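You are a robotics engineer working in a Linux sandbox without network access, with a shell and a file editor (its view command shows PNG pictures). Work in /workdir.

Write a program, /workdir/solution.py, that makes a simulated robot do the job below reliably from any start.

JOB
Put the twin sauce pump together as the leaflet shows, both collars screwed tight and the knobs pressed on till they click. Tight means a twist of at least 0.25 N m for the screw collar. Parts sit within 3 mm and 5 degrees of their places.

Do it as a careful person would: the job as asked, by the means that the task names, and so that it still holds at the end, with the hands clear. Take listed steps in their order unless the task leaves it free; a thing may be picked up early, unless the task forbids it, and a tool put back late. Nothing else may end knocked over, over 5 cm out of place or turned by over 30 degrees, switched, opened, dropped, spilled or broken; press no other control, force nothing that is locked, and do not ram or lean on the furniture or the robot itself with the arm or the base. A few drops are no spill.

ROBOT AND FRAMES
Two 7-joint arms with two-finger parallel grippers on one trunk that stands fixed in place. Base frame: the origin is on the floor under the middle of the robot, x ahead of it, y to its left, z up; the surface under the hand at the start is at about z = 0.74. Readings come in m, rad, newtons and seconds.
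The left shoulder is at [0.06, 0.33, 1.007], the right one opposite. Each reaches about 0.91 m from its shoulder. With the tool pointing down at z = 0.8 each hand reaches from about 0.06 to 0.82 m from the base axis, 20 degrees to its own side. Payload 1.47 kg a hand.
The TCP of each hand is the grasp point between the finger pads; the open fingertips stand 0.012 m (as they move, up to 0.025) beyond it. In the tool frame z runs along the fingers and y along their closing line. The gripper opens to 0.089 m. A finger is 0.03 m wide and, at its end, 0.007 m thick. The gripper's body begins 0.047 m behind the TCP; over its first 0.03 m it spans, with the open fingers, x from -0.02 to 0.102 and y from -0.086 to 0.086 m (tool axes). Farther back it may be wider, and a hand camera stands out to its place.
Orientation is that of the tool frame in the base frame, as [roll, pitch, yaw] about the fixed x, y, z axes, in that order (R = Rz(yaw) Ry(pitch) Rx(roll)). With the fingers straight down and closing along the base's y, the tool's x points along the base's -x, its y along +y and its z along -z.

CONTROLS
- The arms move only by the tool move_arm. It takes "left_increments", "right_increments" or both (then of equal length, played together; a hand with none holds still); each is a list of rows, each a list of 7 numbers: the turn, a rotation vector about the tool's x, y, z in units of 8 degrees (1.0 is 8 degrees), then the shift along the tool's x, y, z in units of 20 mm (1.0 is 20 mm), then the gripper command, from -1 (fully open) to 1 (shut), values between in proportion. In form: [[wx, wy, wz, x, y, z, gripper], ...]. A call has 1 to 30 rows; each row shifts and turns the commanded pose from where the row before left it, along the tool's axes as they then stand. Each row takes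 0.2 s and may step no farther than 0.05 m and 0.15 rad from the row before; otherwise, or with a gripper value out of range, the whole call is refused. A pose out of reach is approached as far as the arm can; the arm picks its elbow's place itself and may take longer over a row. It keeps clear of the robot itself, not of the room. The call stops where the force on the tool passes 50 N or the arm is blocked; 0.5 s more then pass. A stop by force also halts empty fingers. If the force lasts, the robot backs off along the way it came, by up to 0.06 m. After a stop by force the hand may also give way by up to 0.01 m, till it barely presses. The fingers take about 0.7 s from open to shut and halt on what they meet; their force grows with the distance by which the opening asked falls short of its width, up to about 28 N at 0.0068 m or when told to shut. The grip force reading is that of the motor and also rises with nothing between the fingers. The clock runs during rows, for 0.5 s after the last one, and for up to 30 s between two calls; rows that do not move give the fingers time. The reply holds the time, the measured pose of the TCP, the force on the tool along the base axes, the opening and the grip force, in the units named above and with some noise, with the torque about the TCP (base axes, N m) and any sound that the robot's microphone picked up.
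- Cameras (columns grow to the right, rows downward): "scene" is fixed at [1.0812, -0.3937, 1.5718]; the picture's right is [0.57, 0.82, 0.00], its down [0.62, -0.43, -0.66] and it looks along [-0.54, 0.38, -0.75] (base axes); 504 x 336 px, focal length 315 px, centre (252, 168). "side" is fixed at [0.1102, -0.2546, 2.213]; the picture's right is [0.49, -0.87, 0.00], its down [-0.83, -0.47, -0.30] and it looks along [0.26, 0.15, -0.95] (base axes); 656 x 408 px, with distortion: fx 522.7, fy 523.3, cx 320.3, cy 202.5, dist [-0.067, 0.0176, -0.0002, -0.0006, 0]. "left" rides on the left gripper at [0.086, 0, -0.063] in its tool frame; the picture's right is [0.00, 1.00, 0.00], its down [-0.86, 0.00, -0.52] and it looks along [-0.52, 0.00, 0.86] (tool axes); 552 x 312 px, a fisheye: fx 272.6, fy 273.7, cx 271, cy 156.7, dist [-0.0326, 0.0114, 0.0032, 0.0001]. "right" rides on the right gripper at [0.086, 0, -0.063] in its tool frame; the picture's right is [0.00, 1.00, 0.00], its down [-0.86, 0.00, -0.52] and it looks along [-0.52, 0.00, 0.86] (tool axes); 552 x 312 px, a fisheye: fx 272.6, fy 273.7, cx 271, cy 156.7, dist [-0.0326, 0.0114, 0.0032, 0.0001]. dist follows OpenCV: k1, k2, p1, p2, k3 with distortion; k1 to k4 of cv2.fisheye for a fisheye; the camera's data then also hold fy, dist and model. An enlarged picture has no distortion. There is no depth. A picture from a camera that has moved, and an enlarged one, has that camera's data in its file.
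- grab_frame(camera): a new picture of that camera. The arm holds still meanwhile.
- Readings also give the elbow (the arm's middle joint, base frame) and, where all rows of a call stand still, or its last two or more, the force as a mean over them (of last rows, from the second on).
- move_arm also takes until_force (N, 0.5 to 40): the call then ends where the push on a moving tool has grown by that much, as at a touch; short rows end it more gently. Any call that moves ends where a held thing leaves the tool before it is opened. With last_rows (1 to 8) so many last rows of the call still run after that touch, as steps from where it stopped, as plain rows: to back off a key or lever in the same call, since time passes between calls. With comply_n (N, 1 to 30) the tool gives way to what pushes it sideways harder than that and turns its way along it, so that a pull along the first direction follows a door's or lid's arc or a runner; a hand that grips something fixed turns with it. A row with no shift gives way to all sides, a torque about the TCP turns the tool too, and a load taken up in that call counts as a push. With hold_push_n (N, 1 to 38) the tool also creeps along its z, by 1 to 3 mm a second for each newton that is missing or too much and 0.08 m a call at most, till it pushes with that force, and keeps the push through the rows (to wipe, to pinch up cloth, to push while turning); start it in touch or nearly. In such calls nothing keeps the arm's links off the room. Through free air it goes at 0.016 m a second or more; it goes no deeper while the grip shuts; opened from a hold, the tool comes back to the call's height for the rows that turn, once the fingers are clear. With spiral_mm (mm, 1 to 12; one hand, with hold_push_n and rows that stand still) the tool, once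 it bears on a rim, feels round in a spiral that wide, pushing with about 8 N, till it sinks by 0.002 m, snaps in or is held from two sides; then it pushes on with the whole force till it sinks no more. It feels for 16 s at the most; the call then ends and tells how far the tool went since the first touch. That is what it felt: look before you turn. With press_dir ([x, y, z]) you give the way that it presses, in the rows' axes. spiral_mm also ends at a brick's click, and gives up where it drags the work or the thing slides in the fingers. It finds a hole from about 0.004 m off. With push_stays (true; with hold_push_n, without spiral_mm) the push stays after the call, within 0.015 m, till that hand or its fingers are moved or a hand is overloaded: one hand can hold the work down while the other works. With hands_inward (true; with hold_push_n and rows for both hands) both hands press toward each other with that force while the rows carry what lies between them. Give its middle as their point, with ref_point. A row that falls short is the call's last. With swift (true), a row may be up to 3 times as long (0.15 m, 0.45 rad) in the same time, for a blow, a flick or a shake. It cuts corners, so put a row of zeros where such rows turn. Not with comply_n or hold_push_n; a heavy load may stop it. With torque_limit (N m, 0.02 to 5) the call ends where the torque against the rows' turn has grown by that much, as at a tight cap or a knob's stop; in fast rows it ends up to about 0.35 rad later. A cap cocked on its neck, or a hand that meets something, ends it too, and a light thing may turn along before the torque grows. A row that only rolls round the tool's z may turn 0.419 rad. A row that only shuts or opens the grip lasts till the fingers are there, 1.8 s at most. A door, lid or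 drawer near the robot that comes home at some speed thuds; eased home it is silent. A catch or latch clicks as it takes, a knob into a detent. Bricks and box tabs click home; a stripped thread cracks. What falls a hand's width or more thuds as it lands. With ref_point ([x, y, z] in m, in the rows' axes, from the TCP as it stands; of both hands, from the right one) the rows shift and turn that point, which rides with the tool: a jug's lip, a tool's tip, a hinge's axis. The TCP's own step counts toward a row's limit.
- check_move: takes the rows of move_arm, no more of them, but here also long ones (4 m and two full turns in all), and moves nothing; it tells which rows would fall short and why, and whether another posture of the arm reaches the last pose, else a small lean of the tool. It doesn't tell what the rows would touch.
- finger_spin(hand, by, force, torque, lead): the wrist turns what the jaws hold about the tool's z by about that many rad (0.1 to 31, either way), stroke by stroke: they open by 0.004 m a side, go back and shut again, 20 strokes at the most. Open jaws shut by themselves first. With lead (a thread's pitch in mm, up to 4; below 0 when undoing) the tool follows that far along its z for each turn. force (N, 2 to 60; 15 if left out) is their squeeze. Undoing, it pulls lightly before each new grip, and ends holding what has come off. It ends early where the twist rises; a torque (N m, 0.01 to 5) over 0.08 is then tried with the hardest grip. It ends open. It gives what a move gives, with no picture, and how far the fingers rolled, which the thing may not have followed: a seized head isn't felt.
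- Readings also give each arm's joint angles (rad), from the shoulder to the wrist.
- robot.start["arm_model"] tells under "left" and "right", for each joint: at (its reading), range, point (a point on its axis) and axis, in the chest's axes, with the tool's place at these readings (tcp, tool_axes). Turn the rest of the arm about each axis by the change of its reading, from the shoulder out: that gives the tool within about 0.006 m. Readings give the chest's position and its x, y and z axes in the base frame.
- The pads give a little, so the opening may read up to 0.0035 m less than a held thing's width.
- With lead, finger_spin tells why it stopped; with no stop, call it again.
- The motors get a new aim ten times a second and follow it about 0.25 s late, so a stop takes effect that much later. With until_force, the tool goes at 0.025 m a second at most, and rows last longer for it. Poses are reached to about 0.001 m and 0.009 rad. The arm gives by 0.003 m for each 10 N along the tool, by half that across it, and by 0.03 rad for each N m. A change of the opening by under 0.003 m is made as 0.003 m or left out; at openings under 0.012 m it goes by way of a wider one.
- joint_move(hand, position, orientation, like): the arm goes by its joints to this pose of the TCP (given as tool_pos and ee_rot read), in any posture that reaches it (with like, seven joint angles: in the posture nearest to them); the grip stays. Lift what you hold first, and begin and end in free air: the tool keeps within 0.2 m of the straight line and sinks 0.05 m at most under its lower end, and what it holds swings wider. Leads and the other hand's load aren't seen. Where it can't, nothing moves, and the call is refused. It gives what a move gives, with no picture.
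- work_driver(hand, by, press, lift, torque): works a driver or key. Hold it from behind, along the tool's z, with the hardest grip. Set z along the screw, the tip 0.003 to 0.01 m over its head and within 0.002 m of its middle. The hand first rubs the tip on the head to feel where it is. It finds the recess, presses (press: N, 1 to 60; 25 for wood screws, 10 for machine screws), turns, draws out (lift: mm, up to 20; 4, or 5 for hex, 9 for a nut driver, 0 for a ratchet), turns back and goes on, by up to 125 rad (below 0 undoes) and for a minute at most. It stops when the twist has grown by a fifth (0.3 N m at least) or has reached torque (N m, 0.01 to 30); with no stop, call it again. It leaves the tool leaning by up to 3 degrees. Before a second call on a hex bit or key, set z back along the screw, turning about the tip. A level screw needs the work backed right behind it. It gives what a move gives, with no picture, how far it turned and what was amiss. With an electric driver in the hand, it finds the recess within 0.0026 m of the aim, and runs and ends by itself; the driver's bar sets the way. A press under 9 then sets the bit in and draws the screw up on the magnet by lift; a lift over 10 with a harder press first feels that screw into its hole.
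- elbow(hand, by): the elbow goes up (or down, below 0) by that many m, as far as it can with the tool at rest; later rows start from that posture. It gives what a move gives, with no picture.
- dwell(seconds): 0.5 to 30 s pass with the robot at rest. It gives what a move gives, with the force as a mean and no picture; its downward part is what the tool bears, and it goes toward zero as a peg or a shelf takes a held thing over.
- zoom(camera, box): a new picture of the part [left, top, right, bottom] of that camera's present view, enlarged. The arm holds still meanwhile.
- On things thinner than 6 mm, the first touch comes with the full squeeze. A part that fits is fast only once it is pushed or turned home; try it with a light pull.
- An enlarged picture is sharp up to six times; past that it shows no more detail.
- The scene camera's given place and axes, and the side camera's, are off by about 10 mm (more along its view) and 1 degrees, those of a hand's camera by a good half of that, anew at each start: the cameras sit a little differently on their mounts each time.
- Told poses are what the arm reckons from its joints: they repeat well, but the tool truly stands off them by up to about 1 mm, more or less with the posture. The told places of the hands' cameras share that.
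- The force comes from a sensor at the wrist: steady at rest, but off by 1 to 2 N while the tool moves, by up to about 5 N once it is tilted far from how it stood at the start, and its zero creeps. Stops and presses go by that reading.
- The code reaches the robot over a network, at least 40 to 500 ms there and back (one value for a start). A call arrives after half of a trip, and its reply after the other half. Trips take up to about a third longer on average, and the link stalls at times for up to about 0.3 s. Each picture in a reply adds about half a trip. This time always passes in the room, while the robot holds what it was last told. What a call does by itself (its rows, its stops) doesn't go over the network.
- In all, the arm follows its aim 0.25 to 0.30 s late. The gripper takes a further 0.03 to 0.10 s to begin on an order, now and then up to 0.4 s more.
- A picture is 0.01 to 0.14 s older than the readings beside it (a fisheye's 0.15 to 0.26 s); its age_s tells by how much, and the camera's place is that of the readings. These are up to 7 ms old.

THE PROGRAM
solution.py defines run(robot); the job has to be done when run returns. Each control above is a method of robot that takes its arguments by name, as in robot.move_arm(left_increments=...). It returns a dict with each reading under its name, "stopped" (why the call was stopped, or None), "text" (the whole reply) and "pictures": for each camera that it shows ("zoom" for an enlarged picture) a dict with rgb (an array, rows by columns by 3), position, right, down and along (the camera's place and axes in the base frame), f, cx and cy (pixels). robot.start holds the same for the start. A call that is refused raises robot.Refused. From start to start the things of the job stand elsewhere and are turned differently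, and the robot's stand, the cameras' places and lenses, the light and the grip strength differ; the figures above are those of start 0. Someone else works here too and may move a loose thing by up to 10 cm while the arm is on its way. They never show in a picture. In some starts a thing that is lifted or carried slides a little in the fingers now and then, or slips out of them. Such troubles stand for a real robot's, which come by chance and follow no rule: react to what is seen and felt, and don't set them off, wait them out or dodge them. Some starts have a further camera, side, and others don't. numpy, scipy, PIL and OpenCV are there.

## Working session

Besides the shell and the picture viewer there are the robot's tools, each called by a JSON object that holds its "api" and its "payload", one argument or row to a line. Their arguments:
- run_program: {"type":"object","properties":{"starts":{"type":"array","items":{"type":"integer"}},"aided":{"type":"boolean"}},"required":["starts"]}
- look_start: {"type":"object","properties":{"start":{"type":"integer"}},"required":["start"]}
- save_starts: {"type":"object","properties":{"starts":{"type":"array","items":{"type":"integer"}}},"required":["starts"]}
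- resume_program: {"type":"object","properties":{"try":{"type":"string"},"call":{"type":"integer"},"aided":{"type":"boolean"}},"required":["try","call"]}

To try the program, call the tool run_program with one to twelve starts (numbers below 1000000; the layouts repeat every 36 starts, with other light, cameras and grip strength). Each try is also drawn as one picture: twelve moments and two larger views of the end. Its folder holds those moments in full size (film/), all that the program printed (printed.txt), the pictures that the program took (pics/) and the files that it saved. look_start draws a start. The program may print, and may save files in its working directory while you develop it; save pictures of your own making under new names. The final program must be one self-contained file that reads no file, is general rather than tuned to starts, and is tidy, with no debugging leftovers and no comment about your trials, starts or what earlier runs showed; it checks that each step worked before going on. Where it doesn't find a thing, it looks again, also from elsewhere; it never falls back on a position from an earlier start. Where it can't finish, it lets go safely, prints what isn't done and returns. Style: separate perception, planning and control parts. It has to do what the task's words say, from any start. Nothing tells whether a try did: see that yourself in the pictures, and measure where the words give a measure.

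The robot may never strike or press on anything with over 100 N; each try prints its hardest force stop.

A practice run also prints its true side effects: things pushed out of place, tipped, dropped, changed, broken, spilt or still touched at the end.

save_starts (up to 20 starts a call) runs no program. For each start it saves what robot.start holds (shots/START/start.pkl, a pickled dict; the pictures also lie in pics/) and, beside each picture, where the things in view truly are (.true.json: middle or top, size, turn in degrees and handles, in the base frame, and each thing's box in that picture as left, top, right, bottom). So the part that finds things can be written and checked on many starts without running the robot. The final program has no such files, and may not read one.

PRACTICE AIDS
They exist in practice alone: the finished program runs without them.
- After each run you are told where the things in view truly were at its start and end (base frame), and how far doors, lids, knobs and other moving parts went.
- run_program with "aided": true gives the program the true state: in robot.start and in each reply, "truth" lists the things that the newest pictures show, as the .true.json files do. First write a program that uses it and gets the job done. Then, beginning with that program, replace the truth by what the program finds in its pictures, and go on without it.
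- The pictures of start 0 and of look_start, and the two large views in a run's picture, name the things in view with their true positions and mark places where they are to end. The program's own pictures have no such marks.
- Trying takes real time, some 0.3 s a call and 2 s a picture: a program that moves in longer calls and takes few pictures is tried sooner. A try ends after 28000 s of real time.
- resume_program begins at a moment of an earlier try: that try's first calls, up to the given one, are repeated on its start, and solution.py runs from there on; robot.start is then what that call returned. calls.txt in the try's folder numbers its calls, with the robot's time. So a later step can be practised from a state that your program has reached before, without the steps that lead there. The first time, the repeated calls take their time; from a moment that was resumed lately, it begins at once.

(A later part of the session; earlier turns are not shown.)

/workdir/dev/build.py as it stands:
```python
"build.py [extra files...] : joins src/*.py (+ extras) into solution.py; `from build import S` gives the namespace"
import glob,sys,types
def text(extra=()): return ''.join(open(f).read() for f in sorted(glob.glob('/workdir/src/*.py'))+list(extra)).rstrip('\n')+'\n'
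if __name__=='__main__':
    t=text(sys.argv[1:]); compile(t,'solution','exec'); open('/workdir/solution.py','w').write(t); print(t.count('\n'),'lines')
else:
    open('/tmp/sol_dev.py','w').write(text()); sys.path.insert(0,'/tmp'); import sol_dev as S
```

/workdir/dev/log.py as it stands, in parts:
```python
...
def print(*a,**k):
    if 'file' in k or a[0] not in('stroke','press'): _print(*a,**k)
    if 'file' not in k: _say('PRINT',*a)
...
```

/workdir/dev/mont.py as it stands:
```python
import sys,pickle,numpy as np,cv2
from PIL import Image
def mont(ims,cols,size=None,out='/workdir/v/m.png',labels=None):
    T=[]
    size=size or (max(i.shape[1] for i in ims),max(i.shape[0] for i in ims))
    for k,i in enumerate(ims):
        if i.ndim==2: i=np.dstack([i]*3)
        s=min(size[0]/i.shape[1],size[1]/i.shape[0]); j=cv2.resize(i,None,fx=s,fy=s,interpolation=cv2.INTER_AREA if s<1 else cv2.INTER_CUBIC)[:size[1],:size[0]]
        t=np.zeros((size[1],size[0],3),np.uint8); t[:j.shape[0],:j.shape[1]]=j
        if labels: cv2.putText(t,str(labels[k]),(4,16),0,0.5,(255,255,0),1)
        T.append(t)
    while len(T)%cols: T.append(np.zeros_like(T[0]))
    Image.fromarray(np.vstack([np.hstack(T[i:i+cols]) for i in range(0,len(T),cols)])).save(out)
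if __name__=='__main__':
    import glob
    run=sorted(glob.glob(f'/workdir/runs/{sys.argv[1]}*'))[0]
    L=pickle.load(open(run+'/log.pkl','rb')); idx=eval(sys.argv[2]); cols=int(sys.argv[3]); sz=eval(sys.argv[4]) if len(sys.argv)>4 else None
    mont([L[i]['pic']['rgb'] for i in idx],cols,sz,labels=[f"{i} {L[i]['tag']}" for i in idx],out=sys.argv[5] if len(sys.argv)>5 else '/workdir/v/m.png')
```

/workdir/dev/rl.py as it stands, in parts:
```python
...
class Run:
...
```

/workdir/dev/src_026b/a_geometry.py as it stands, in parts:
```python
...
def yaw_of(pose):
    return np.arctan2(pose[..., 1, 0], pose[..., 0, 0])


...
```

```bash
cd /workdir/dev; cat rl.py; cat hs.py; sed -n 1,80p ../src/g_scene.py
```

```text
"run log access"
from build import S
import pickle,glob,numpy as np,cv2
from mont import mont
KINDS={k.name:k for k in vars(S).values() if isinstance(k,S.Kind)}
class Run:
    def __init__(s,name):
        s.dir=sorted(glob.glob(f'/workdir/runs/{name}'+('' if 'start' in name else '*')))[0]; d=pickle.load(open(s.dir+'/log.pkl','rb')); s.log=d['log']; s.start=d['start']; s.side=d['cams']
        s.cams={i:S.Camera(d['start']['pictures'][h]) for i,h in d['cams'].items()} if 'arm_model' in d['start'] else None
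        for l in s.log:
            if 'calibrated' in l: s.cams[l['calibrated']].mount=l['mount']
        s.pics={l['n']:l for l in s.log if 'pic' in l}; s.calls={l['n']:l for l in s.log if 'call' in l}; s.fits=[l for l in s.log if 'fit' in l]
    def pic(s,n):
        l=s.pics[n]; return S.Picture(dict(l['pic'],rgb=cv2.imdecode(l['pic']['png'],1)),s.cams[l['cam']],l['spheres'])
    def fitpic(s,f):
        p=s.pic(f['n'])
        if 'free' in f: p.free=np.unpackbits(f['free'])[:p.free.size].reshape(p.free.shape).astype(np.float32)
        return p
def draw(pic,items,k=1,blockers=S.NO_PRISMS,mask=True):
    im=np.clip(pic.rgb,0,255)
    if mask: im=im.copy(); im[cv2.morphologyEx(pic.free,cv2.MORPH_GRADIENT,np.ones((2,2)))>0]=(0,255,255)
    im=cv2.resize(im.astype(np.uint8),None,fx=k,fy=k,interpolation=cv2.INTER_CUBIC)
    for edges,pose in items:
        for u in S.Outline(edges if isinstance(edges,S.Shape) else S.Shape(edges),pose,pic,blockers).pixels: cv2.circle(im,tuple(int(x) for x in ((u+.5)*k-.5)*16),20,(255,0,255),-1,cv2.LINE_AA,4)
    return im
def show(R,ns,cols=3,size=(500,500)):
    F=[f for f in R.fits if f['n'] in ns]
    mont([draw(R.fitpic(f),[(KINDS[f['kind']].all_round if f.get('round') else KINDS[f['kind']].edges,f['pose'])],1,f.get('blockers',S.NO_PRISMS)) for f in F],cols,size,labels=[f"{f['n']} {f['fit']} {f['kind']}" for f in F])
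if __name__=='__main__':
    import sys; R=Run(sys.argv[1]); show(R,eval(sys.argv[2]),*(eval(a) for a in sys.argv[3:]))
"held-fit errors against truth (level axes): nominal prior, measured prior, logged fit, new fit"
from rl import *
import sys,re
from multiprocessing import Pool
NAMES={'lid':'spout lid','barrel':'pump barrel','ball':'valve ball','collar':'screw collar','knob':'push knob'}
H={'drip tray':9,'red tub':47.3,'brown tub':47.3,'barrel':54,'ball':8,'spring':18,'plunger':37.5,'collar':8.2,'knob':9,'lid':16.4}
def pose_of(r,s): return S.frame(r[s+'_tool_pos'],S.Rotation.from_euler('xyz',r[s+'_ee_rot']).as_matrix())
def job(d):
    R=Run(d.split('/')[-2]); out=[]; conf=None
    for f in R.fits:
        if f['fit']=='confirm' and not f['assembled']: conf=f
        if f['fit']=='held' and conf and re.search(sys.argv[1],f['kind']):
            c0,conf=conf,None
            if 'pads' not in f or f.get('round') or c0.get('round') or f['n']-c0['n']>14: continue
            side=R.calls[f['n']]['args']['camera']; k=KINDS[f['kind']]
            g=[m for m in range(c0['n'],f['n']) if R.calls[m]['call']=='move_arm' and side+'_increments' in R.calls[m]['args'] and R.calls[m]['args'][side+'_increments'][0][6]==1]
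            if not g: continue
            c=lambda p:S.transform(p,np.array([[0,-.033*(k is S.LID),H[f['kind']]/1000]]))[0]
            T=[np.array(t['centre']) for t in R.calls[f['n']]['reply'].get('truth') or [] if t['name']==NAMES.get(f['kind'],f['kind'])]
            T=[t for t in T if np.linalg.norm(t-c(f['prior']))<.03]
            hand=f['pads']@S.frame((0,0,-(S.fingertip(S.fitting_holds(k)[0].width)-.006))); at=pose_of(R.calls[g[0]]['reply'],side)
            nominal=np.linalg.inv(hand)@f['prior']; parts=c0['pose']@S.like_turns(k) if k.symmetry else None
            seen=np.linalg.inv(at)@c0['pose']; 
            if k.symmetry: seen=min(np.linalg.inv(at)@parts,key=lambda p:np.abs(p-nominal).sum())
            else: seen=S.frame(seen[:3,3],S.rotation_matrix(np.cross(nominal[:3,2],seen[:3,2]))@nominal[:3,:3])
            off=seen@np.linalg.inv(nominal); ch=np.r_[off[:3,3],S.rotation_vector(off[:3,:3])]*(1,0,1,0,1,0); prior=hand@S.nudge(ch)@nominal
            if np.abs(ch).max()>.03: continue
            pic=R.pic(f['n']); new=S.locate_held(k.standing,prior,f['pads'],pic,not k.symmetry)
            x=S.unit(f['pads'][:3,0]*(1,1,0)); B=np.array([x,np.cross(S.UP,x),S.UP]); t=T[0] if T else np.full(3,np.nan)
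            out.append((f['kind'],d.split('/')[-2][1:].replace('start',''),f['n'],np.array([B@(c(p)-t)*1000 for p in(f['prior'],prior,f['pose'],prior if new is None else new)]),B@(c(prior if new is None else new)-c(prior))*1000,0 if new is None else S.support(k.standing,new,[pic])))
    return out
if __name__=='__main__':
    with Pool(2) as pool: O=sum(pool.map(job,sorted(sum((glob.glob(f'/workdir/runs/{r}_start*/log.pkl') for r in sys.argv[2:]),[])),1),[])
    np.set_printoptions(suppress=True)
    for k in KINDS:
        L=[o for o in O if o[0]==k and np.isfinite(o[3]).all()]
        if not L: continue
        E=np.array([o[3] for o in L]); f=lambda a:' '.join(f'{m:.1f}±{s:.1f}' for m,s in zip(np.median(a,0),a.std(0)))
        print(k[:5],len(L),'x',f(E[:,:,0]),'| y',f(E[:,[0,3],1]),'| z',f(E[:,[1,2,3],2]),'sup %.2f min %.2f'%(np.mean([o[5] for o in L]),min(o[5] for o in L)))
    for o in O:
        if np.abs(o[3][3]).max()>2.2 or np.abs(o[4]).max()>2 or o[5]<.5: print('  ',*o[:3],'err',o[3][3].round(1),'moved',o[4].round(1),'%.2f'%o[5])
# ======================================================================================
# Perception: close looks, and what is known of the scene
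# ======================================================================================

INVENTORY = {STAND: 1, LEAFLET: 1, RED_TUB: 1, BROWN_TUB: 1, RACK: 2, TRAY: 1,
             LID: 2, BARREL: 2, COLLAR: 2, KNOB: 2, BALL: 2, PLUNGER: 2, SPRING: 2}
CLEAR_SUPPORT, FAIR_SUPPORT, FAINT_SUPPORT = 0.48, 0.42, 0.3
STEADY_BONUS = 0.04  # Added to the share of its edges that a steady pose is borne out by.


def locate_held(shape, expected, pads, picture, steady):
    """The pose of the part in the fingers, or None. A steady part can only have sunk; others slide and pivot anyhow."""
    closing = unit(pads[:3, 1] * (1, 1, 0))
    level = frame(pads[:3, 3], np.c_[np.cross(closing, UP), closing, UP])
    sunk = search(shape, raised(expected, -6 * MM), [picture], (0, 0, 6 * MM, 0, 0, 0), 0.5 * MM, about=level)
    anyhow = search(shape, expected, [picture], (8 * MM, 0, 12 * MM, 0, 12 * DEG, 0), 1 * MM, about=pads)
    tight = (0.15 * MM, 0.5 * MM, 1 * MM, 0.4 * DEG, 0.7 * DEG, 0.4 * DEG)
    loose = (1.5 * MM, 0.5 * MM, 1.5 * MM, 0.4 * DEG, 2 * DEG, 0.4 * DEG)
    fits = [refine(shape, pose, [picture], tight if steady else loose, about=level if steady else pads) for pose in (expected, sunk)]
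    fits.append(refine(shape, anyhow, [picture], loose, about=pads))
    ratings = np.array([support(shape, pose, [picture]) for pose in fits])
    best = np.argmax(ratings - (0, 0.06, 0.4 if steady else 0.12))
    return fits[best] if ratings[best] > FAIR_SUPPORT else None


def locate_seated(kind, seat, pictures, blockers):
    """The pose of a part that was let go at its seat, where it may have stuck higher up; or None."""
    spin = 2 * DEG * (kind.symmetry > 0)
    stuck = search(kind.standing, raised(seat, 4 * MM), pictures, (3 * MM, 3 * MM, 8 * MM, 0, 0, spin), 0.8 * MM, blockers=blockers)
    spread = (1 * MM, 1 * MM, 1 * MM, 1 * DEG, 1 * DEG, spin)
    fits = [refine(kind.standing, pose, pictures, spread, blockers=blockers) for pose in (seat, stuck)]
    ratings = [support(kind.standing, pose, pictures, blockers, 0.8 * MM) for pose in fits]
    pose = fits[int(ratings[1] > ratings[0] + 0.08)]
    return pose if max(ratings) > FAIR_SUPPORT and not is_turned_wrong(kind, pose, pictures, blockers) else None


def lies_in_barrel(kind, barrel, picture):
    """Judged from overhead: the ball gleams where the dark inlet was, and the spring's top coil is bright."""
    pose = settle(BARREL, barrel.pose, [picture])

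    def colours(radius, z):
        return sample(picture.rgb, picture.project(transform(pose, ring(radius, z)[:, :3])))

    if kind is BALL:
        return colours(1, 48)[:, 1].mean() > 0.85 * colours(5.5, 48)[:, 1].mean()
    coil = np.max([colours(radius, 87.2)[:, 0] for radius in np.arange(7.6, 10.7, 0.3)], 0)
    return np.median(coil) > 0.65 * colours(15.5, 108)[:, 0].mean()


def in_view(thing, picture, blockers):
    return len(Outline(thing.kind.from_afar, thing.pose, picture, blockers)) > 0.3 * len(thing.kind.edges)


class Scene:
    """The table and the things on it."""

    def __init__(self, pictures):
        self.table = find_table(pictures, TABLE_HEIGHT)
        self.height = TABLE_HEIGHT
        self.things = []

    def all(self, kind):
        return [thing for thing in self.things if thing.kind is kind]

    def loose(self, kind):
        return [thing for thing in self.all(kind) if not thing.assembled]

    def missing(self):
        return {kind: count - len(self.all(kind)) for kind, count in INVENTORY.items() if len(self.all(kind)) < count}

    def prisms(self, without=None):
        """The table, the wall along its left edge and the things; until they are known, all the room they may take."""
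        middle, half = self.table.mean(0), np.diff(self.table, axis=0)[0] / 2
        room = [(*middle, 0, *half, 0, self.height), (0, self.table[1, 1] + 1, 0, 2, 1, 0, 3)]
        if not self.all(LEAFLET):
            room += [(*middle, 0, *half, 0.02, self.height + 0.13), (self.table[1, 0], middle[1], 0, 0.22, 0.28, 0, self.height + 0.26)]
        return np.vstack([room, self.blockers(without)])

    def ceiling(self):
        """The height up to which loose things stand; any of them may have been moved since it was seen."""
```

```bash
cd /workdir/dev; export OMP_NUM_THREADS=1 OPENBLAS_NUM_THREADS=1; python3 rl.py 027_start9 "[156,178,200,247,294,410]" 3 "(520,420)"; python3 - <<'E'
from rl import *
R=Run('027_start9')
for n in (170,178,200,222,247,286,294,316,402,410,416):
    r=R.calls[n]['reply']; print(n,np.round(r['left_tool_pos'],4),np.round(r['left_ee_rot'],3),r['left_opening'],[(np.round(t['centre'],4).tolist(),t.get('yaw'),np.round(t['size'],4).tolist()) for t in r['truth'] if 'lid' in t['name'] and t['centre'][1]>.05],[(np.round(t['centre'],4).tolist(),t.get('yaw')) for t in r['truth'] if 'red' in t['name']])
E
```

```text
Traceback (most recent call last):
  File "<stdin>", line 4, in <module>
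KeyError: 'left_tool_pos'
```

View /workdir/v/m.png

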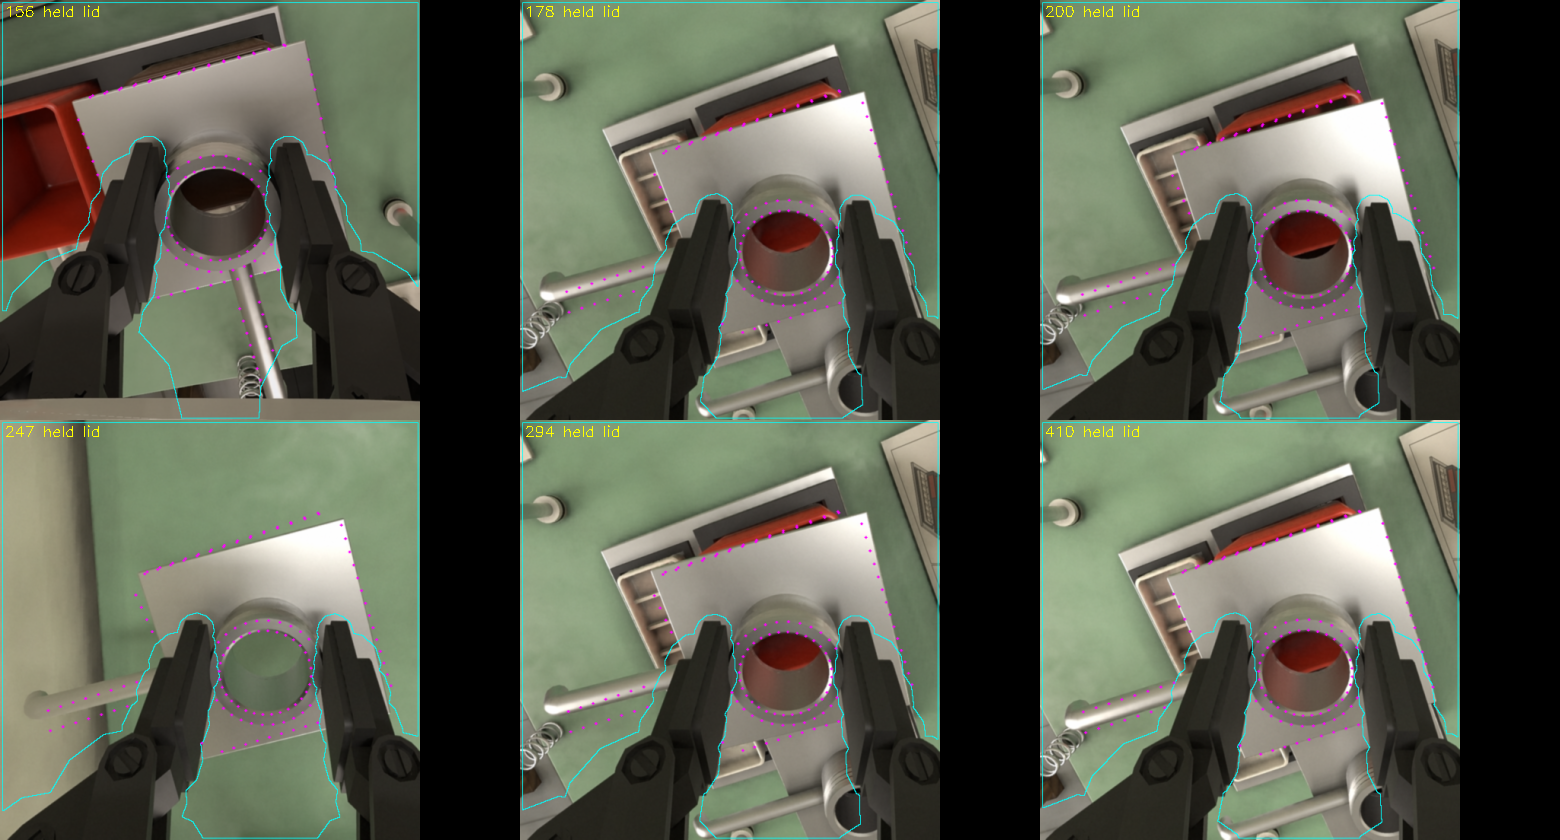

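```bash
cd /workdir/dev; export OMP_NUM_THREADS=1 OPENBLAS_NUM_THREADS=1; python3 - <<'E'
from rl import *
R=Run('027_start9')
for n in list(range(169,180))+list(range(285,296))+list(range(401,412)):
    c=R.calls[n]; r=c['reply']
    print(n,c['call'],[np.round(r[k],4).tolist() if k in r else None for k in ('left_tool_pos','left_ee_rot','left_opening')],np.round(r.get('left_ft_torque',0),2),[(np.round(t['centre'],4).tolist(),t.get('yaw')) for t in r.get('truth') or [] if 'lid' in t['name'] and t['centre'][1]>.05])
for f in R.fits:
    if f['kind']=='lid' and f['n']>160: print(f['n'],f['fit'],np.degrees(S.yaw_of(f['pose'])).round(1),end='; ')
E
sed -n 1,150p ../src/e_fit.py
```

```text
169 move_arm [[0.81, 0.4372, 0.8402], [3.14, -0.349, 0.019], 0.0599] [-0.09  0.05 -0.03] [([0.799, 0.467, 0.756], -159.0)]
170 zoom [None, None, None] 0 [([0.799, 0.467, 0.756], -159.0)]
171 move_arm [[0.8083, 0.4367, 0.84], [-3.141, -0.349, 0.017], 0.0599] [-0.1   0.06 -0.03] [([0.799, 0.467, 0.756], -159.0)]
172 move_arm [[0.8087, 0.4363, 0.79], [3.14, -0.349, 0.019], 0.0599] [-0.11  0.06 -0.03] [([0.799, 0.467, 0.756], -159.0)]
173 move_arm [[0.8086, 0.4364, 0.7899], [3.14, -0.349, 0.019], 0.0412] [-0.18  0.02  0.01] [([0.8, 0.467, 0.757], -160.0)]
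174 move_arm [[0.8085, 0.436, 0.9252], [3.14, -0.349, 0.019], 0.0412] [-0.07  0.03 -0.03] [([0.8, 0.467, 0.892], -160.0)]
175 joint_move [[0.808, 0.4364, 0.9546], [3.14, -0.349, 0.019], 0.0412] [-0.12  0.04 -0.03] [([0.799, 0.467, 0.921], -160.0)]
176 joint_move [[0.6961, 0.1099, 0.9421], [-3.138, -0.349, 1.257], 0.0409] [-0.09  0.06  0.02] [([0.663, 0.113, 0.909], -92.0)]
177 dwell [[0.6961, 0.1098, 0.9419], [-3.138, -0.351, 1.257], 0.0409] [-0.09  0.04  0.02] [([0.663, 0.113, 0.908], -92.0)]
178 zoom [None, None, None] 0 [([0.663, 0.113, 0.908], -92.0)]
179 move_arm [[0.6971, 0.1095, 0.9414], [-3.136, -0.341, 1.257], 0.0409] [-0.11  0.04  0.01] [([0.664, 0.112, 0.908], -92.0)]
285 move_arm [[0.8093, 0.438, 0.8393], [-3.141, -0.347, -0.066], 0.0605] [0.   0.08 0.01] [([0.802, 0.469, 0.756], -164.0)]
286 zoom [None, None, None] 0 [([0.802, 0.469, 0.756], -164.0)]
287 move_arm [[0.8085, 0.4374, 0.8392], [-3.141, -0.347, -0.066], 0.0605] [0.   0.07 0.  ] [([0.802, 0.469, 0.756], -164.0)]
288 move_arm [[0.8081, 0.4374, 0.7889], [-3.141, -0.347, -0.066], 0.0599] [0.02 0.07 0.02] [([0.802, 0.469, 0.756], -164.0)]
289 move_arm [[0.8081, 0.4375, 0.7893], [-3.141, -0.347, -0.066], 0.0412] [0.04 0.07 0.04] [([0.802, 0.469, 0.756], -164.0)]
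290 move_arm [[0.8085, 0.4378, 0.9248], [-3.141, -0.347, -0.066], 0.0412] [0.   0.03 0.01] [([0.802, 0.469, 0.892], -164.0)]
291 joint_move [[0.8083, 0.4378, 0.9549], [-3.141, -0.349, -0.066], 0.0412] [-0.05  0.09 -0.01] [([0.802, 0.469, 0.922], -164.0)]
292 joint_move [[0.6973, 0.1096, 0.9417], [-3.14, -0.353, 1.259], 0.0409] [-0.01  0.07  0.05] [([0.665, 0.113, 0.908], -92.0)]
293 dwell [[0.6973, 0.1094, 0.9416], [-3.14, -0.353, 1.257], 0.0409] [0.   0.04 0.04] [([0.665, 0.113, 0.907], -92.0)]
294 zoom [None, None, None] 0 [([0.665, 0.113, 0.907], -92.0)]
295 move_arm [[0.6963, 0.1101, 0.9403], [3.14, -0.321, 1.241], 0.0409] [0.   0.   0.02] [([0.664, 0.113, 0.907], -93.0)]
401 move_arm [[0.8101, 0.4385, 0.8393], [3.138, -0.349, -0.157], 0.0605] [-0.03  0.01  0.  ] [([0.805, 0.47, 0.756], -169.0)]
402 zoom [None, None, None] 0 [([0.805, 0.47, 0.756], -169.0)]
403 move_arm [[0.8093, 0.4374, 0.8392], [3.14, -0.349, -0.148], 0.0605] [-0.01  0.    0.  ] [([0.805, 0.47, 0.756], -169.0)]
404 move_arm [[0.8092, 0.4378, 0.7894], [3.138, -0.349, -0.148], 0.0605] [0.01 0.04 0.  ] [([0.805, 0.47, 0.756], -169.0)]
405 move_arm [[0.809, 0.4378, 0.7896], [3.138, -0.349, -0.148], 0.0412] [-0.01  0.03  0.03] [([0.805, 0.469, 0.757], -169.0)]
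406 move_arm [[0.8091, 0.4375, 0.9238], [3.138, -0.347, -0.148], 0.0412] [-0.04  0.03 -0.01] [([0.805, 0.469, 0.891], -169.0)]
407 joint_move [[0.8085, 0.4377, 0.9611], [3.136, -0.344, -0.147], 0.0412] [-0.08 -0.07 -0.02] [([0.805, 0.469, 0.928], -169.0)]
408 joint_move [[0.6965, 0.109, 0.9404], [3.138, -0.353, 1.238], 0.0412] [-0.06  0.04  0.01] [([0.664, 0.111, 0.907], -90.0)]
409 dwell [[0.6966, 0.1091, 0.9404], [3.138, -0.351, 1.238], 0.0412] [-0.06  0.03  0.01] [([0.664, 0.111, 0.907], -90.0)]
410 zoom [None, None, None] 0 [([0.664, 0.111, 0.907], -90.0)]
411 move_arm [[0.697, 0.1089, 0.9413], [3.138, -0.342, 1.246], 0.0412] [-0.03  0.01  0.02] [([0.665, 0.111, 0.908], -90.0)]
162 seated -87.3; 170 confirm -159.1; 178 held -88.2; 200 held -87.8; 222 held -88.3; 247 held -159.4; 279 recognise -164.1; 286 confirm -163.9; 294 held -88.0; 316 held -89.4; 338 held -89.0; 363 held -164.1; 395 recognise -169.0; 402 confirm -168.7; 410 held -89.8; 416 seated -90.0; 419 confirm -89.7; 440 confirm -87.2; 596 confirm -89.7; 643 confirm -87.4; # ======================================================================================
# Perception: fitting a model's edges to pictures
# ======================================================================================

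NO_PRISMS = np.zeros((0, 7))


def doubled(normals):
    return np.stack([normals[..., 0] ** 2 - normals[..., 1] ** 2, 2 * normals[..., 0] * normals[..., 1]], -1)


class Outline:
    """The edges that a thing at some pose would show in one picture."""

    def __init__(self, shape, pose, picture, blockers=NO_PRISMS):
        eye = transform(np.linalg.inv(pose), picture.eye[None])
        points, directions = shape.seen_from(eye)
        places = transform(pose, points)
        pixels = picture.project(places)
        tangents = unit(picture.project(transform(pose, points + 1e-4 * directions)) - pixels)
        shown = sample(picture.free, pixels) > 0.99
        if len(blockers):
            sight = places + np.geomspace(2 * MM, 0.25, 40)[:, None, None] * unit(picture.eye - places)
            shown &= prism_distance(blockers, sight).min(0) > -0.3 * MM
        self.picture, self.points, self.pixels = picture, points[shown], pixels[shown]
        self.tangents, self.normals = tangents[shown], tangents[shown, ::-1] * (-1, 1)
        self.pixel_size = np.linalg.norm(points - eye, axis=1).mean() / picture.focal

    def __len__(self):
        return len(self.points)

    def match(self, reach):
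        """Finds the picture's edge within reach of each sample: its offset in pixels and its clearness."""
        reach = max(reach / self.pixel_size, 1.5)
        offsets = np.arange(-np.ceil(reach) - 1, np.ceil(reach) + 1.1, 0.5)
        across = self.pixels[:, None] + offsets[:, None] * self.normals[:, None]
        profile = np.mean([sample(self.picture.rgb, across + along * self.tangents[:, None]) for along in (-2, -1, 0, 1, 2)], 0)
        slope = np.linalg.norm(profile[:, 2:] - profile[:, :-2], axis=2)
        before, middle, after = slope[:, :-2], slope[:, 1:-1], slope[:, 2:]
        appeal = ((middle >= before) & (middle >= after)) * middle * np.exp(-(offsets[2:-2] / reach) ** 2)
        best = np.arange(len(self)), appeal.argmax(1)
        bend = np.minimum(before[best] - 2 * middle[best] + after[best], -1e-6)
        self.offsets = offsets[2:-2][best[1]] + np.clip(0.25 * (before[best] - after[best]) / bend, -0.25, 0.25)
        contrast = middle[best] * (appeal[best] > 0) / (profile.mean((1, 2)) + 60)
        self.weights = np.clip(contrast / 0.03 - 0.6, 0, 1)
        return self

    def hits(self, tolerance):
        """For each sample, from 0 to 1: whether a clear edge lies within the tolerance."""
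        self.match(2 * tolerance)
        return self.weights * (np.abs(self.offsets) < max(tolerance / self.pixel_size, 0.8))

    def misfit(self, pose, mount):
        """How far, in pixels, the samples would lie from their matched edges."""
        pixels = self.picture.project(transform(pose, self.points), self.picture.told @ mount)
        return ((pixels - self.pixels) * self.normals).sum(1) - self.offsets


def outlines(shape, pose, pictures, blockers=NO_PRISMS):
    return [outline for outline in (Outline(shape, pose, picture, blockers) for picture in pictures) if len(outline) > 5]


def nudge(change):
    """The pose for a shift and a rotation vector."""
    return frame(change[..., :3], rotation_matrix(change[..., 3:]))


def robust_step(misfit, weights, change, spread, tolerance):
    """Improves the change so that the misfits vanish, outliers aside; spread is its likely size."""
    residuals = misfit(change)
    jacobian = np.zeros((len(residuals), len(change)))
    for i in np.flatnonzero(spread):
        jacobian[:, i] = (misfit(change + 0.01 * spread * (np.arange(len(change)) == i)) - residuals) / 0.01
    scaled, step = change / np.where(spread > 0, spread, np.inf), np.zeros(len(change))
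    for _ in range(8):
        weighted = jacobian.T * weights / (1 + ((residuals + jacobian @ step) / tolerance) ** 2) / 1.5 ** 2
        step = -np.linalg.solve(weighted @ jacobian + np.eye(len(change)), weighted @ residuals + scaled)
    return change + step * spread


def search(shape, pose, pictures, ranges, step, about=None, blockers=NO_PRISMS):
    """The best pose on a grid: ranges are three shifts and three turns, either way, in the frame about."""
    about = pose if about is None else about
    local = np.linalg.inv(about) @ pose
    size = np.linalg.norm(transform(local, shape.edges[:, :3]), axis=1).mean()
    steps = step / np.array([1, 1, 1, size, size, size])
    axes = [np.arange(-round(extent / pitch), round(extent / pitch) + 1) * pitch for extent, pitch in zip(ranges, steps)]
    poses = about @ nudge(np.array(list(itertools.product(*axes)))) @ local
    scores = np.zeros(len(poses))
    for outline in outlines(shape, pose, pictures, blockers):
        picture = outline.picture
        strength = picture.edges(0.8 * 1.5 ** round(np.log(max(0.6 * step / outline.pixel_size, 1)) / np.log(1.5)))
        scores += (sample(strength, picture.project(transform(poses, outline.points))) * doubled(outline.normals)).sum((1, 2))
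    return poses[scores.argmax()] if scores.any() else pose


def refine(shape, pose, pictures, spread, reach=1.5 * MM, about=None, blockers=NO_PRISMS):
    """Fits the pose closely; spread gives the likely shifts and turns in the frame about."""
    about = pose if about is None else about
    local, change = np.linalg.inv(about) @ pose, np.zeros(6)
    for part in (1, 0.7, 0.5, 0.35):
        seen = [outline.match(part * reach) for outline in outlines(shape, about @ nudge(change) @ local, pictures, blockers)]
        if not seen:
            break
        change = robust_step(
            lambda c: np.concatenate([o.misfit(about @ nudge(c) @ local, o.picture.camera.mount) for o in seen]),
            np.concatenate([o.weights for o in seen]), change, np.array(spread, float),
            max(0.25 * part * reach / seen[0].pixel_size, 0.5))
    return about @ nudge(change) @ local


def support(shape, pose, pictures, blockers=NO_PRISMS, tolerance=0.5 * MM):
    """The share of the visible edge samples that the pictures bear out; less if hardly any are visible.

    Edges of the worst direction count extra, so that a thing does not pass for one shifted along its length.
    """
    seen, total = outlines(shape, pose, pictures, blockers), 0.0
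    for outline in seen:
        hits = outline.hits(tolerance)
        across = (outline.normals @ ring_round(UP, 24)[:12, :2].T) ** 8
        total += len(outline) * np.sqrt(hits.mean() * ((hits @ across + hits.mean()) / (across.sum(0) + 1)).min())
    return total / max(sum(map(len, seen)), shape.usual_count * (1.25 if len(pictures) > 1 else 0.25))


def evidence(shape, pose, pictures, blockers, bonus=0.0):
    """Edge samples borne out less those that are not: of two poses with one outline, the one that explains more wins."""
    return sum((outline.hits(0.7 * MM) + bonus - 0.55).sum() for outline in outlines(shape, pose, pictures, blockers))


def calibrate(camera, stand, close, wide):
    """Finds how the camera sits on its mount, together with the stand's pose, from pictures of the stand."""
    found = []
    for picture in close:
        pose = search(STAND.standing, stand, [picture], (27 * MM, 27 * MM, 27 * MM, 0, 0, 3 * DEG), 4.5 * MM)
        pose = search(STAND.standing, pose, [picture], (4 * MM, 4 * MM, 8 * MM, 0, 0, 2 * DEG), 2 * MM)
        found.append(refine(STAND.standing, pose, [picture], [5 * MM] * 3 + [1 * DEG] * 3, 3 * MM))
    seen = [outline.match(1.5 * MM) for pose, picture in zip(found, close) for outline in outlines(STAND.standing, pose, [picture])]
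    spread = np.array([20 * MM, 20 * MM, 1 * MM, 0, 0, 3 * DEG] + [10 * MM] * 3 + [1 * DEG] * 3)
    change = np.zeros(12)
    for reach in np.array([5, 4, 3, 2, 1.5, 1, 0.7]) * MM:
        for tolerance in (8, 2, 0.25 * reach / seen[0].pixel_size):
            change = robust_step(lambda c: np.concatenate([o.misfit(stand @ nudge(c[:6]), nudge(c[6:])) for o in seen]),
                                 np.concatenate([o.weights for o in seen]), change, spread, tolerance)
        camera.mount = nudge(change[6:])
        for picture in close + wide:
            picture.mask_robot()
        seen = [outline.match(reach) for outline in outlines(STAND.standing, stand @ nudge(change[:6]), close + wide)]
    return stand @ nudge(change[:6])
```

```bash
cd /workdir/src; sed -n '/^class Kind/,/^STAND/p' c_things.py | head -90; sed -n '/^class Handling/,$p' c_things.py
```

```text
class Kind:
    """What a kind of thing looks like and the room it takes. Its edges and prisms hold while it stands upright."""
    name: str
    edges: np.ndarray
    prisms: list
    skin: np.ndarray  # Samples that show its colour from any side.
    colour: tuple  # Against the table's: log red to green, log blue to green, least and most log brightness.
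    symmetry: int = 0  # Turns about the vertical that leave it the same; 0 if it is round.
    details: tuple = ()  # Edges that are clear only from near by.
    bodies: tuple = ()  # For the parts that may fall.
    wire: np.ndarray = None  # The edges of a part that is seen through.

    def from_afar(self):
        return Shape(self.edges)

    def standing(self):
        return Shape(np.vstack([self.edges, *self.details]))

    def all_round(self):
        return Shape(bodies=self.bodies) if self.wire is None else Shape(self.wire)

    def hull(self):
        return np.vstack([self.edges[:, :3], underside(self)[:, :3]])

    def husk(self):
        """Points over its outside, as spheres without size."""
        return np.vstack([underside(self), np.c_[self.rim, 0 * self.rim[:, 0]][::len(self.rim) // 40 + 1]])

    def rim(self):
        return np.vstack([body.rim for body in self.bodies])

    def steady_sides(self):
        """The directions that may point down while it lies on a level top."""
        planes = ConvexHull(self.rim - self.flesh.mean(0)).equations
        feet = -planes[:, :3] * planes[:, 3:]
        return planes[(feet @ planes[:, :3].T + planes[:, 3]).max(1) < 0.02 * MM, :3]

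    def middle(self):
        return (self.bodies[0].rim.min(0) + self.bodies[0].rim.max(0)) / 2

    def radius(self):
        return np.linalg.norm(self.rim - self.middle, axis=1).max()

    def flesh(self):
        """Points spread through its bodies."""
        points = np.random.default_rng(0).uniform(self.hull.min(0), self.hull.max(0), (6000, 3))
        return points[body_distance(self.bodies, points) < -0.5 * MM][:120]


TABLE_HEIGHT = 0.74
GREY, BLACK = (0.18, 0.16, -0.5, 0.7), (0.18, 0.18, -1.2, -0.4)
STAND = Kind(
class Handling:
    grips: list
    release: float  # The hand takes it down to this height over its seat.
    entry: float  # From this height over its seat on, it is within what it goes into.
    narrows: tuple = ()  # At these heights it may catch.

    @property
    def home(self):
        """Within this height over its release, it has passed all the narrows."""
        return min([(narrow - self.release) / 2 for narrow in self.narrows if narrow > self.release] + [8 * MM])


def handling_in_mm(grips, release, entry, *narrows):
    return Handling(grips, release * MM, entry * MM, tuple(height * MM for height in narrows))


def grips(width, lowest, xs=(0,), ys=(0,), headings=(0,), cost=0.0):
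    """Grips from above: the width between the pads, the place of the fingertips, the heading and the cost."""
    return [(width * MM, np.array([x, y, lowest]) * MM, heading * DEG, cost) for x, y, heading in itertools.product(xs, ys, headings)]


TRAY_GRIPS = grips(54, 7.5) + grips(54, 7.5, xs=(-38, 38), cost=1) + grips(2.8, 4.5, headings=(90,), cost=2)
TUB_GRIPS = grips(3, 68, ys=(-40.5, 40.5)) + grips(3, 68, xs=(-12, 12), ys=(-40.5, 40.5), cost=0.3)
LID_GRIPS = (grips(42, 11, headings=(-90, 90)) + grips(42, 11, headings=(-120, -105, -75, -60, 60, 75, 105, 120), cost=0.2)
             + grips(42, 22.5, headings=(-40, -20, 0, 20, 40, 140, 160, 180, 200, 220), cost=1))
HANDLING = {
    TRAY: handling_in_mm(TRAY_GRIPS, 0, 5, 5, 0),
    RED_TUB: handling_in_mm(TUB_GRIPS, 0, 32, 32, 0),
    BROWN_TUB: handling_in_mm(TUB_GRIPS, 0, 32, 32, 0),
    LID: handling_in_mm(LID_GRIPS, 0, 5, 5, 0),
    BARREL: handling_in_mm(grips(37, 96), 11.5, 105, 76),
    BALL: handling_in_mm(grips(16, 1), 74.5, 73),
    SPRING: handling_in_mm(grips(21, 19), 39.5, 56, 56),
    PLUNGER: handling_in_mm(grips(11.5, 48), 1, 21, 20),
    COLLAR: handling_in_mm(grips(50, 3), 6.8, 69, 55.5, 12, 6.8),
    KNOB: handling_in_mm(grips(33.6, 2.5), 1.5, 9.5, 9.5, 1.5),
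}


# Where a part that has fallen can be taken: the middle between the pads, their closing line and the width.
TUB_PINCHES = (((0, 0, 35), LEFT, 84), ((0, 40.5, 86), LEFT, 3))
PINCHES = {
    TRAY: (((38, 0, 9), LEFT, 54), ((38, 18, 9), UP, 18), ((38, -18, 9), UP, 18)),
    RED_TUB: TUB_PINCHES,
    BROWN_TUB: TUB_PINCHES,
    LID: (((0, -68, 16.5), AHEAD, 8), ((0, -90, 16.5), AHEAD, 8), ((0, -68, 16.5), UP, 8),
          ((34, 0, 4), UP, 8), ((-34, 0, 4), UP, 8), ((0, 34, 4), UP, 8)),
    BARREL: (((0, 0, 58), LEFT, 29.6),),
    BALL: (((0, 0, 8), LEFT, 16),),
    SPRING: (((0, 0, 7), LEFT, 21),),
    PLUNGER: (((0, 0, 29), LEFT, 11.7), ((0, 0, 6), LEFT, 22)),
    COLLAR: (((0, 0, 8), LEFT, 50),),
    KNOB: (((0, 0, 7), LEFT, 33.8),),
}


@dataclass(eq=False)
class Seat:
    """The place of one part, told from the part that it is lined up with."""
    kind: Kind
    base: "Seat"
    offset: tuple
    guide: "Seat" = None  # A part that it slides down along.
    thing: Thing = None

    @property
    def bases(self):
        return [seat.thing for seat in (self.base, self.guide) if seat]

    @property
    def pose(self):
        return self.base.thing.pose @ frame(np.multiply(self.offset, MM))


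def leaflet_steps(stand):
    """The leaflet's steps in their order, each a list of seats."""
    base = Seat(STAND, None, (0, 0, 0), thing=stand)
    tubs = [Seat(RED_TUB, base, (-60, 42.7, 12)), Seat(BROWN_TUB, base, (60, 42.7, 12))]
    lids = [Seat(LID, tub, (0, 0, 89.6)) for tub in tubs]
    barrels = [Seat(BARREL, lid, (0, 0, -72.4)) for lid in lids]
    balls, springs, plungers = ([Seat(kind, barrel, (0, 0, z)) for barrel in barrels]
                                for kind, z in ((BALL, 35), (SPRING, 52), (PLUNGER, 87.5)))
    collars = [Seat(COLLAR, lid, (0, 0, 21.1), guide=plunger) for lid, plunger in zip(lids, plungers)]
    knobs = [Seat(KNOB, plunger, (0, 0, 66)) for plunger in plungers]
    return [[Seat(TRAY, base, (0, -63.7, 12))], tubs, lids, barrels, balls, springs, plungers, collars, knobs]
```

```bash
cd /workdir/src; cat i_grasp.py
```

```text
# ======================================================================================
# Planning: grasps
# ======================================================================================

LEANS = np.array([0, 10, 20, 30, 40, -10, -20]) * DEG
HEADING_STEP = 10 * DEG
LONGEST_STROKE = 150 * DEG
FINGER_GAPS = np.array([9, 4.5]) * MM
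ROOM_COSTS = ((1.2 * MM, np.inf), (3.5 * MM, 2.0), (7 * MM, 0.6))  # The cost of having less room beside the fingers.
LIFTS = np.array([0.05, 0.07, 0.09, 0.11, 0.135, 0.16, 0.2, 0.24])
WAY_IN = 50 * MM


@dataclass(frozen=True, eq=False)
class Hold:
    """One way to have a part between the pads, told in the part's frame."""
    kind: Kind
    tool: np.ndarray
    way: np.ndarray  # The direction from which the hand comes.
    width: float
    cost: float

    def spheres(self, opening):
        """Spheres that cover the hand and the part, in the tool frame."""
        return np.vstack([gripper_spheres(opening), place_spheres(self.kind.husk, np.linalg.inv(self.tool))])


@dataclass
class Approach:
    """The way to a pose of the hand: from a hover posture to a ready pose, and from there straight in."""
    hold: Hold
    hand: np.ndarray
    way: np.ndarray
    hover: np.ndarray
    opening: float
    cost: float
    lift: float = 0.0  # Lifted by this much, hand and part are clear to travel.
    stroke: float = 0.0  # How far the hand is free to turn clockwise.

    @property
    def ready(self):
        return frame(WAY_IN * self.way) @ self.hand

    @property
    def part(self):
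        return self.hand @ np.linalg.inv(self.hold.tool)

    def moved(self, motion):
        return replace(self, hand=motion @ self.hand, way=motion[:3, :3] @ self.way)


@dataclass
class Leg:
    """Where one arm takes a part, and where it brings it."""
    side: str
    pick: Approach
    place: Approach

    @property
    def cost(self):
        return self.pick.hold.cost + self.pick.cost + self.place.cost


@dataclass
class Plan:
    thing: Thing
    seat: Seat  # None if the part is only moved on the table.
    legs: list

    @property
    def cost(self):
        return sum(leg.cost for leg in self.legs)


@functools.cache
def fitting_holds(kind):
    """The holds in which a part can be fitted. A leaning hand takes it near the pads' low corner."""
    holds = []
    for (width, tips, heading, cost), lean in itertools.product(HANDLING[kind].grips, LEANS):
        aside = np.clip(30 * MM * np.sin(lean), -7 * MM, 7 * MM)
        rotation = pointing_down(heading, lean)
        tool = frame(tips + (15 * MM - abs(aside)) * abs(np.sin(lean)) * UP - rotation @ (-aside, 0, fingertip(width)), rotation)
        holds.append(Hold(kind, tool, UP, width, cost + (lean / 0.6) ** 2 * (1 if lean > 0 else 5)))
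    return holds


def like_turns(kind):
    """The turns that leave a part the same, clockwise."""
    turns = upright(yaw=-np.arange(0, 2 * np.pi - 0.01, 2 * np.pi / kind.symmetry if kind.symmetry else HEADING_STEP))
    return np.vstack([turns, turns @ SPRING_END_FOR_END]) if kind is SPRING else turns


def openings(width):
    return np.minimum(width + 2 * FINGER_GAPS, FULL_OPENING)


def finger_room(space, hands, width):
    """The cost of the room that the fingers have at each pose, and their best opening for going in or coming out."""
    costs = np.zeros((len(FINGER_GAPS), len(hands)))
    for cost, opening in zip(costs, openings(width)):
        spheres = gripper_spheres(opening)
        for margin, price in ROOM_COSTS:
            cost[(cost == 0) & (space.widened(margin).hand_clearance(hands, spheres) < 0)] = price
    costs[1] += 0.05
    return costs.min(0), openings(width)[costs.argmin(0)]


def slant_cost(space, own, hands, ways, width):
    """The cost of going in at a slant; the space lacks the part's own prisms."""
    spheres = gripper_spheres(openings(width)[1])
    gap = np.minimum.reduce([space.hand_clearance(hands, np.vstack([spheres, gripper_spheres(width)])),
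                             space.hand_clearance(frame(WAY_IN / 2 * ways) @ hands, spheres),
                             space.including(own).hand_clearance(frame(WAY_IN * ways) @ hands, spheres)])
    return np.where(gap > 1.5 * MM, shortfall(gap, 4 * MM) + (1 + hands[:, 2, 2]) + 2 * np.abs(hands[:, 2, 1]), np.inf)


def free_strokes(usable):
    """For each heading in each row: how far the hand can turn on clockwise through usable headings."""
    ahead = np.array([np.roll(usable, -k, axis=1) for k in range(round(LONGEST_STROKE / HEADING_STEP) + 1)])
    return (np.cumprod(ahead, axis=0).sum(0) - 1) * HEADING_STEP


def approaches(space, pose, holds, fitting=False, own=NO_PRISMS):
    """For each hold that allows one, the best approach to a part at the pose. Given its own prisms, it may lie anyhow."""
    kind, handling = holds[0].kind, HANDLING[holds[0].kind]
    levelled = pose if kind.symmetry else pose @ upright(yaw=np.arctan2(pose[2, 1], pose[2, 0]))
    parts = levelled @ like_turns(kind)
    hands = np.concatenate([parts @ hold.tool for hold in holds])
    ways = np.concatenate([parts[:, :3, :3] @ hold.way for hold in holds])
    hold_of, widths = (np.repeat(values, len(parts)) for values in (range(len(holds)), [hold.width for hold in holds]))
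    opening, lift, stroke = np.zeros((3, len(hands)))
    cost = np.where((space.kinematics.stretch(hands) > 0) & (hands[:, 2, 2] < -0.2) & (np.abs(hands[:, 2, 1]) < 0.75), 0, np.inf)
    for width in np.unique(widths[np.isfinite(cost)]):
        usable = np.isfinite(cost) & (widths == width)
        cost[usable], opening[usable] = finger_room(space, hands[usable], width)
        if len(own):
            cost[usable] += slant_cost(space, own, hands[usable], ways[usable], width)
    tops = np.stack([frame(WAY_IN * ways * (1, 1, 0)) @ hands, hands] if len(own) else [hands], 1)
    least_lift = handling.entry - handling.release + 40 * MM if fitting else 0
    for i in np.unique(hold_of[np.isfinite(cost)]):
        usable = np.flatnonzero(np.isfinite(cost) & (hold_of == i))
        gaps = space.including(own).hover_clearance(raised(tops[usable][:, :, None], LIFTS), holds[i].spheres(opening[usable].max()))
        clear = (gaps.min(1) > 22 * MM) & (LIFTS >= least_lift)
        lift[usable] = LIFTS[clear.argmax(1)]
        cost[usable[~clear.any(1)]] = np.inf
    usable, hovers = np.flatnonzero(np.isfinite(cost)), np.zeros((len(hands), 7))
    if len(usable):
        joints, posture_cost = space.postures(np.concatenate([raised(tops[usable], lift[usable, None]), hands[usable, None]], 1))
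        hovers[usable], cost[usable] = joints[:, 0], cost[usable] + posture_cost
    if fitting and kind is COLLAR:
        stroke = np.minimum(free_strokes(cost.reshape(len(holds), -1) < 2.5).ravel(), space.kinematics.roll_left(hovers) - 0.4)
        cost += np.where(stroke > 25 * DEG, 3 * shortfall(stroke, LONGEST_STROKE), np.inf)
    best = cost.reshape(len(holds), -1).argmin(1) + len(parts) * np.arange(len(holds))
    return {hold: Approach(hold, hands[i], ways[i], hovers[i], opening[i], cost[i], lift[i], stroke[i])
            for hold, i in zip(holds, best) if np.isfinite(cost[i])}


def ways_to_fit(space, seat):
    return approaches(space, raised(seat.pose, HANDLING[seat.kind].release), fitting_holds(seat.kind), fitting=True)


def ways_to_set_down(space, hold, places):
    """Approaches to those of the places that allow one, in their order."""
    return (found[hold] for pose in places[:120] if (found := approaches(space, pose, [hold])))


def direct_plan(spaces, things, seats):
    """The plan for one arm that is cheapest together with the best one that it leaves for the other seat; or None."""
    holds, best = fitting_holds(things[0].kind), {}
    for side, space in spaces.items():
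        picks = {thing: approaches(space, thing.pose, holds, own=NO_PRISMS if thing.stands else thing.prisms) for thing in things}
        places = {seat: ways_to_fit(space, seat) for seat in seats if any(picks.values())}
        for thing, seat, hold in itertools.product(things, places, holds):
            if hold in picks[thing] and hold in places[seat]:
                plan = Plan(thing, seat, [Leg(side, picks[thing][hold], places[seat][hold])])
                best[thing, seat] = min(plan, best.get((thing, seat), plan), key=lambda p: p.cost)

    def total(plan):
        rest = [other.cost for other in best.values() if other.thing is not plan.thing and other.seat is not plan.seat]
        return 1.01 * plan.cost + min(rest, default=100)
    return min(best.values(), key=total, default=None)


def shift_plan(spaces, thing, seats, scene):
    """A plan that moves a standing part to a place from which one arm can fit it; or None."""
    for side, space in spaces.items():
        picks = approaches(space, thing.pose, fitting_holds(thing.kind)).values()
        for pick in sorted(picks, key=lambda pick: pick.hold.cost + pick.cost)[:2]:
            places = scene.free_places(thing.kind, space.kinematics.shoulder * (1, 0.6, 1) + 0.5 * AHEAD)
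            for place in itertools.islice(ways_to_set_down(space, pick.hold, places), 8):
                onward = direct_plan(spaces, [Thing(thing.kind, place.part)], seats)
                if onward and onward.cost + place.cost < 3:
                    return Plan(thing, None, [Leg(side, pick, place)])
    return None
```

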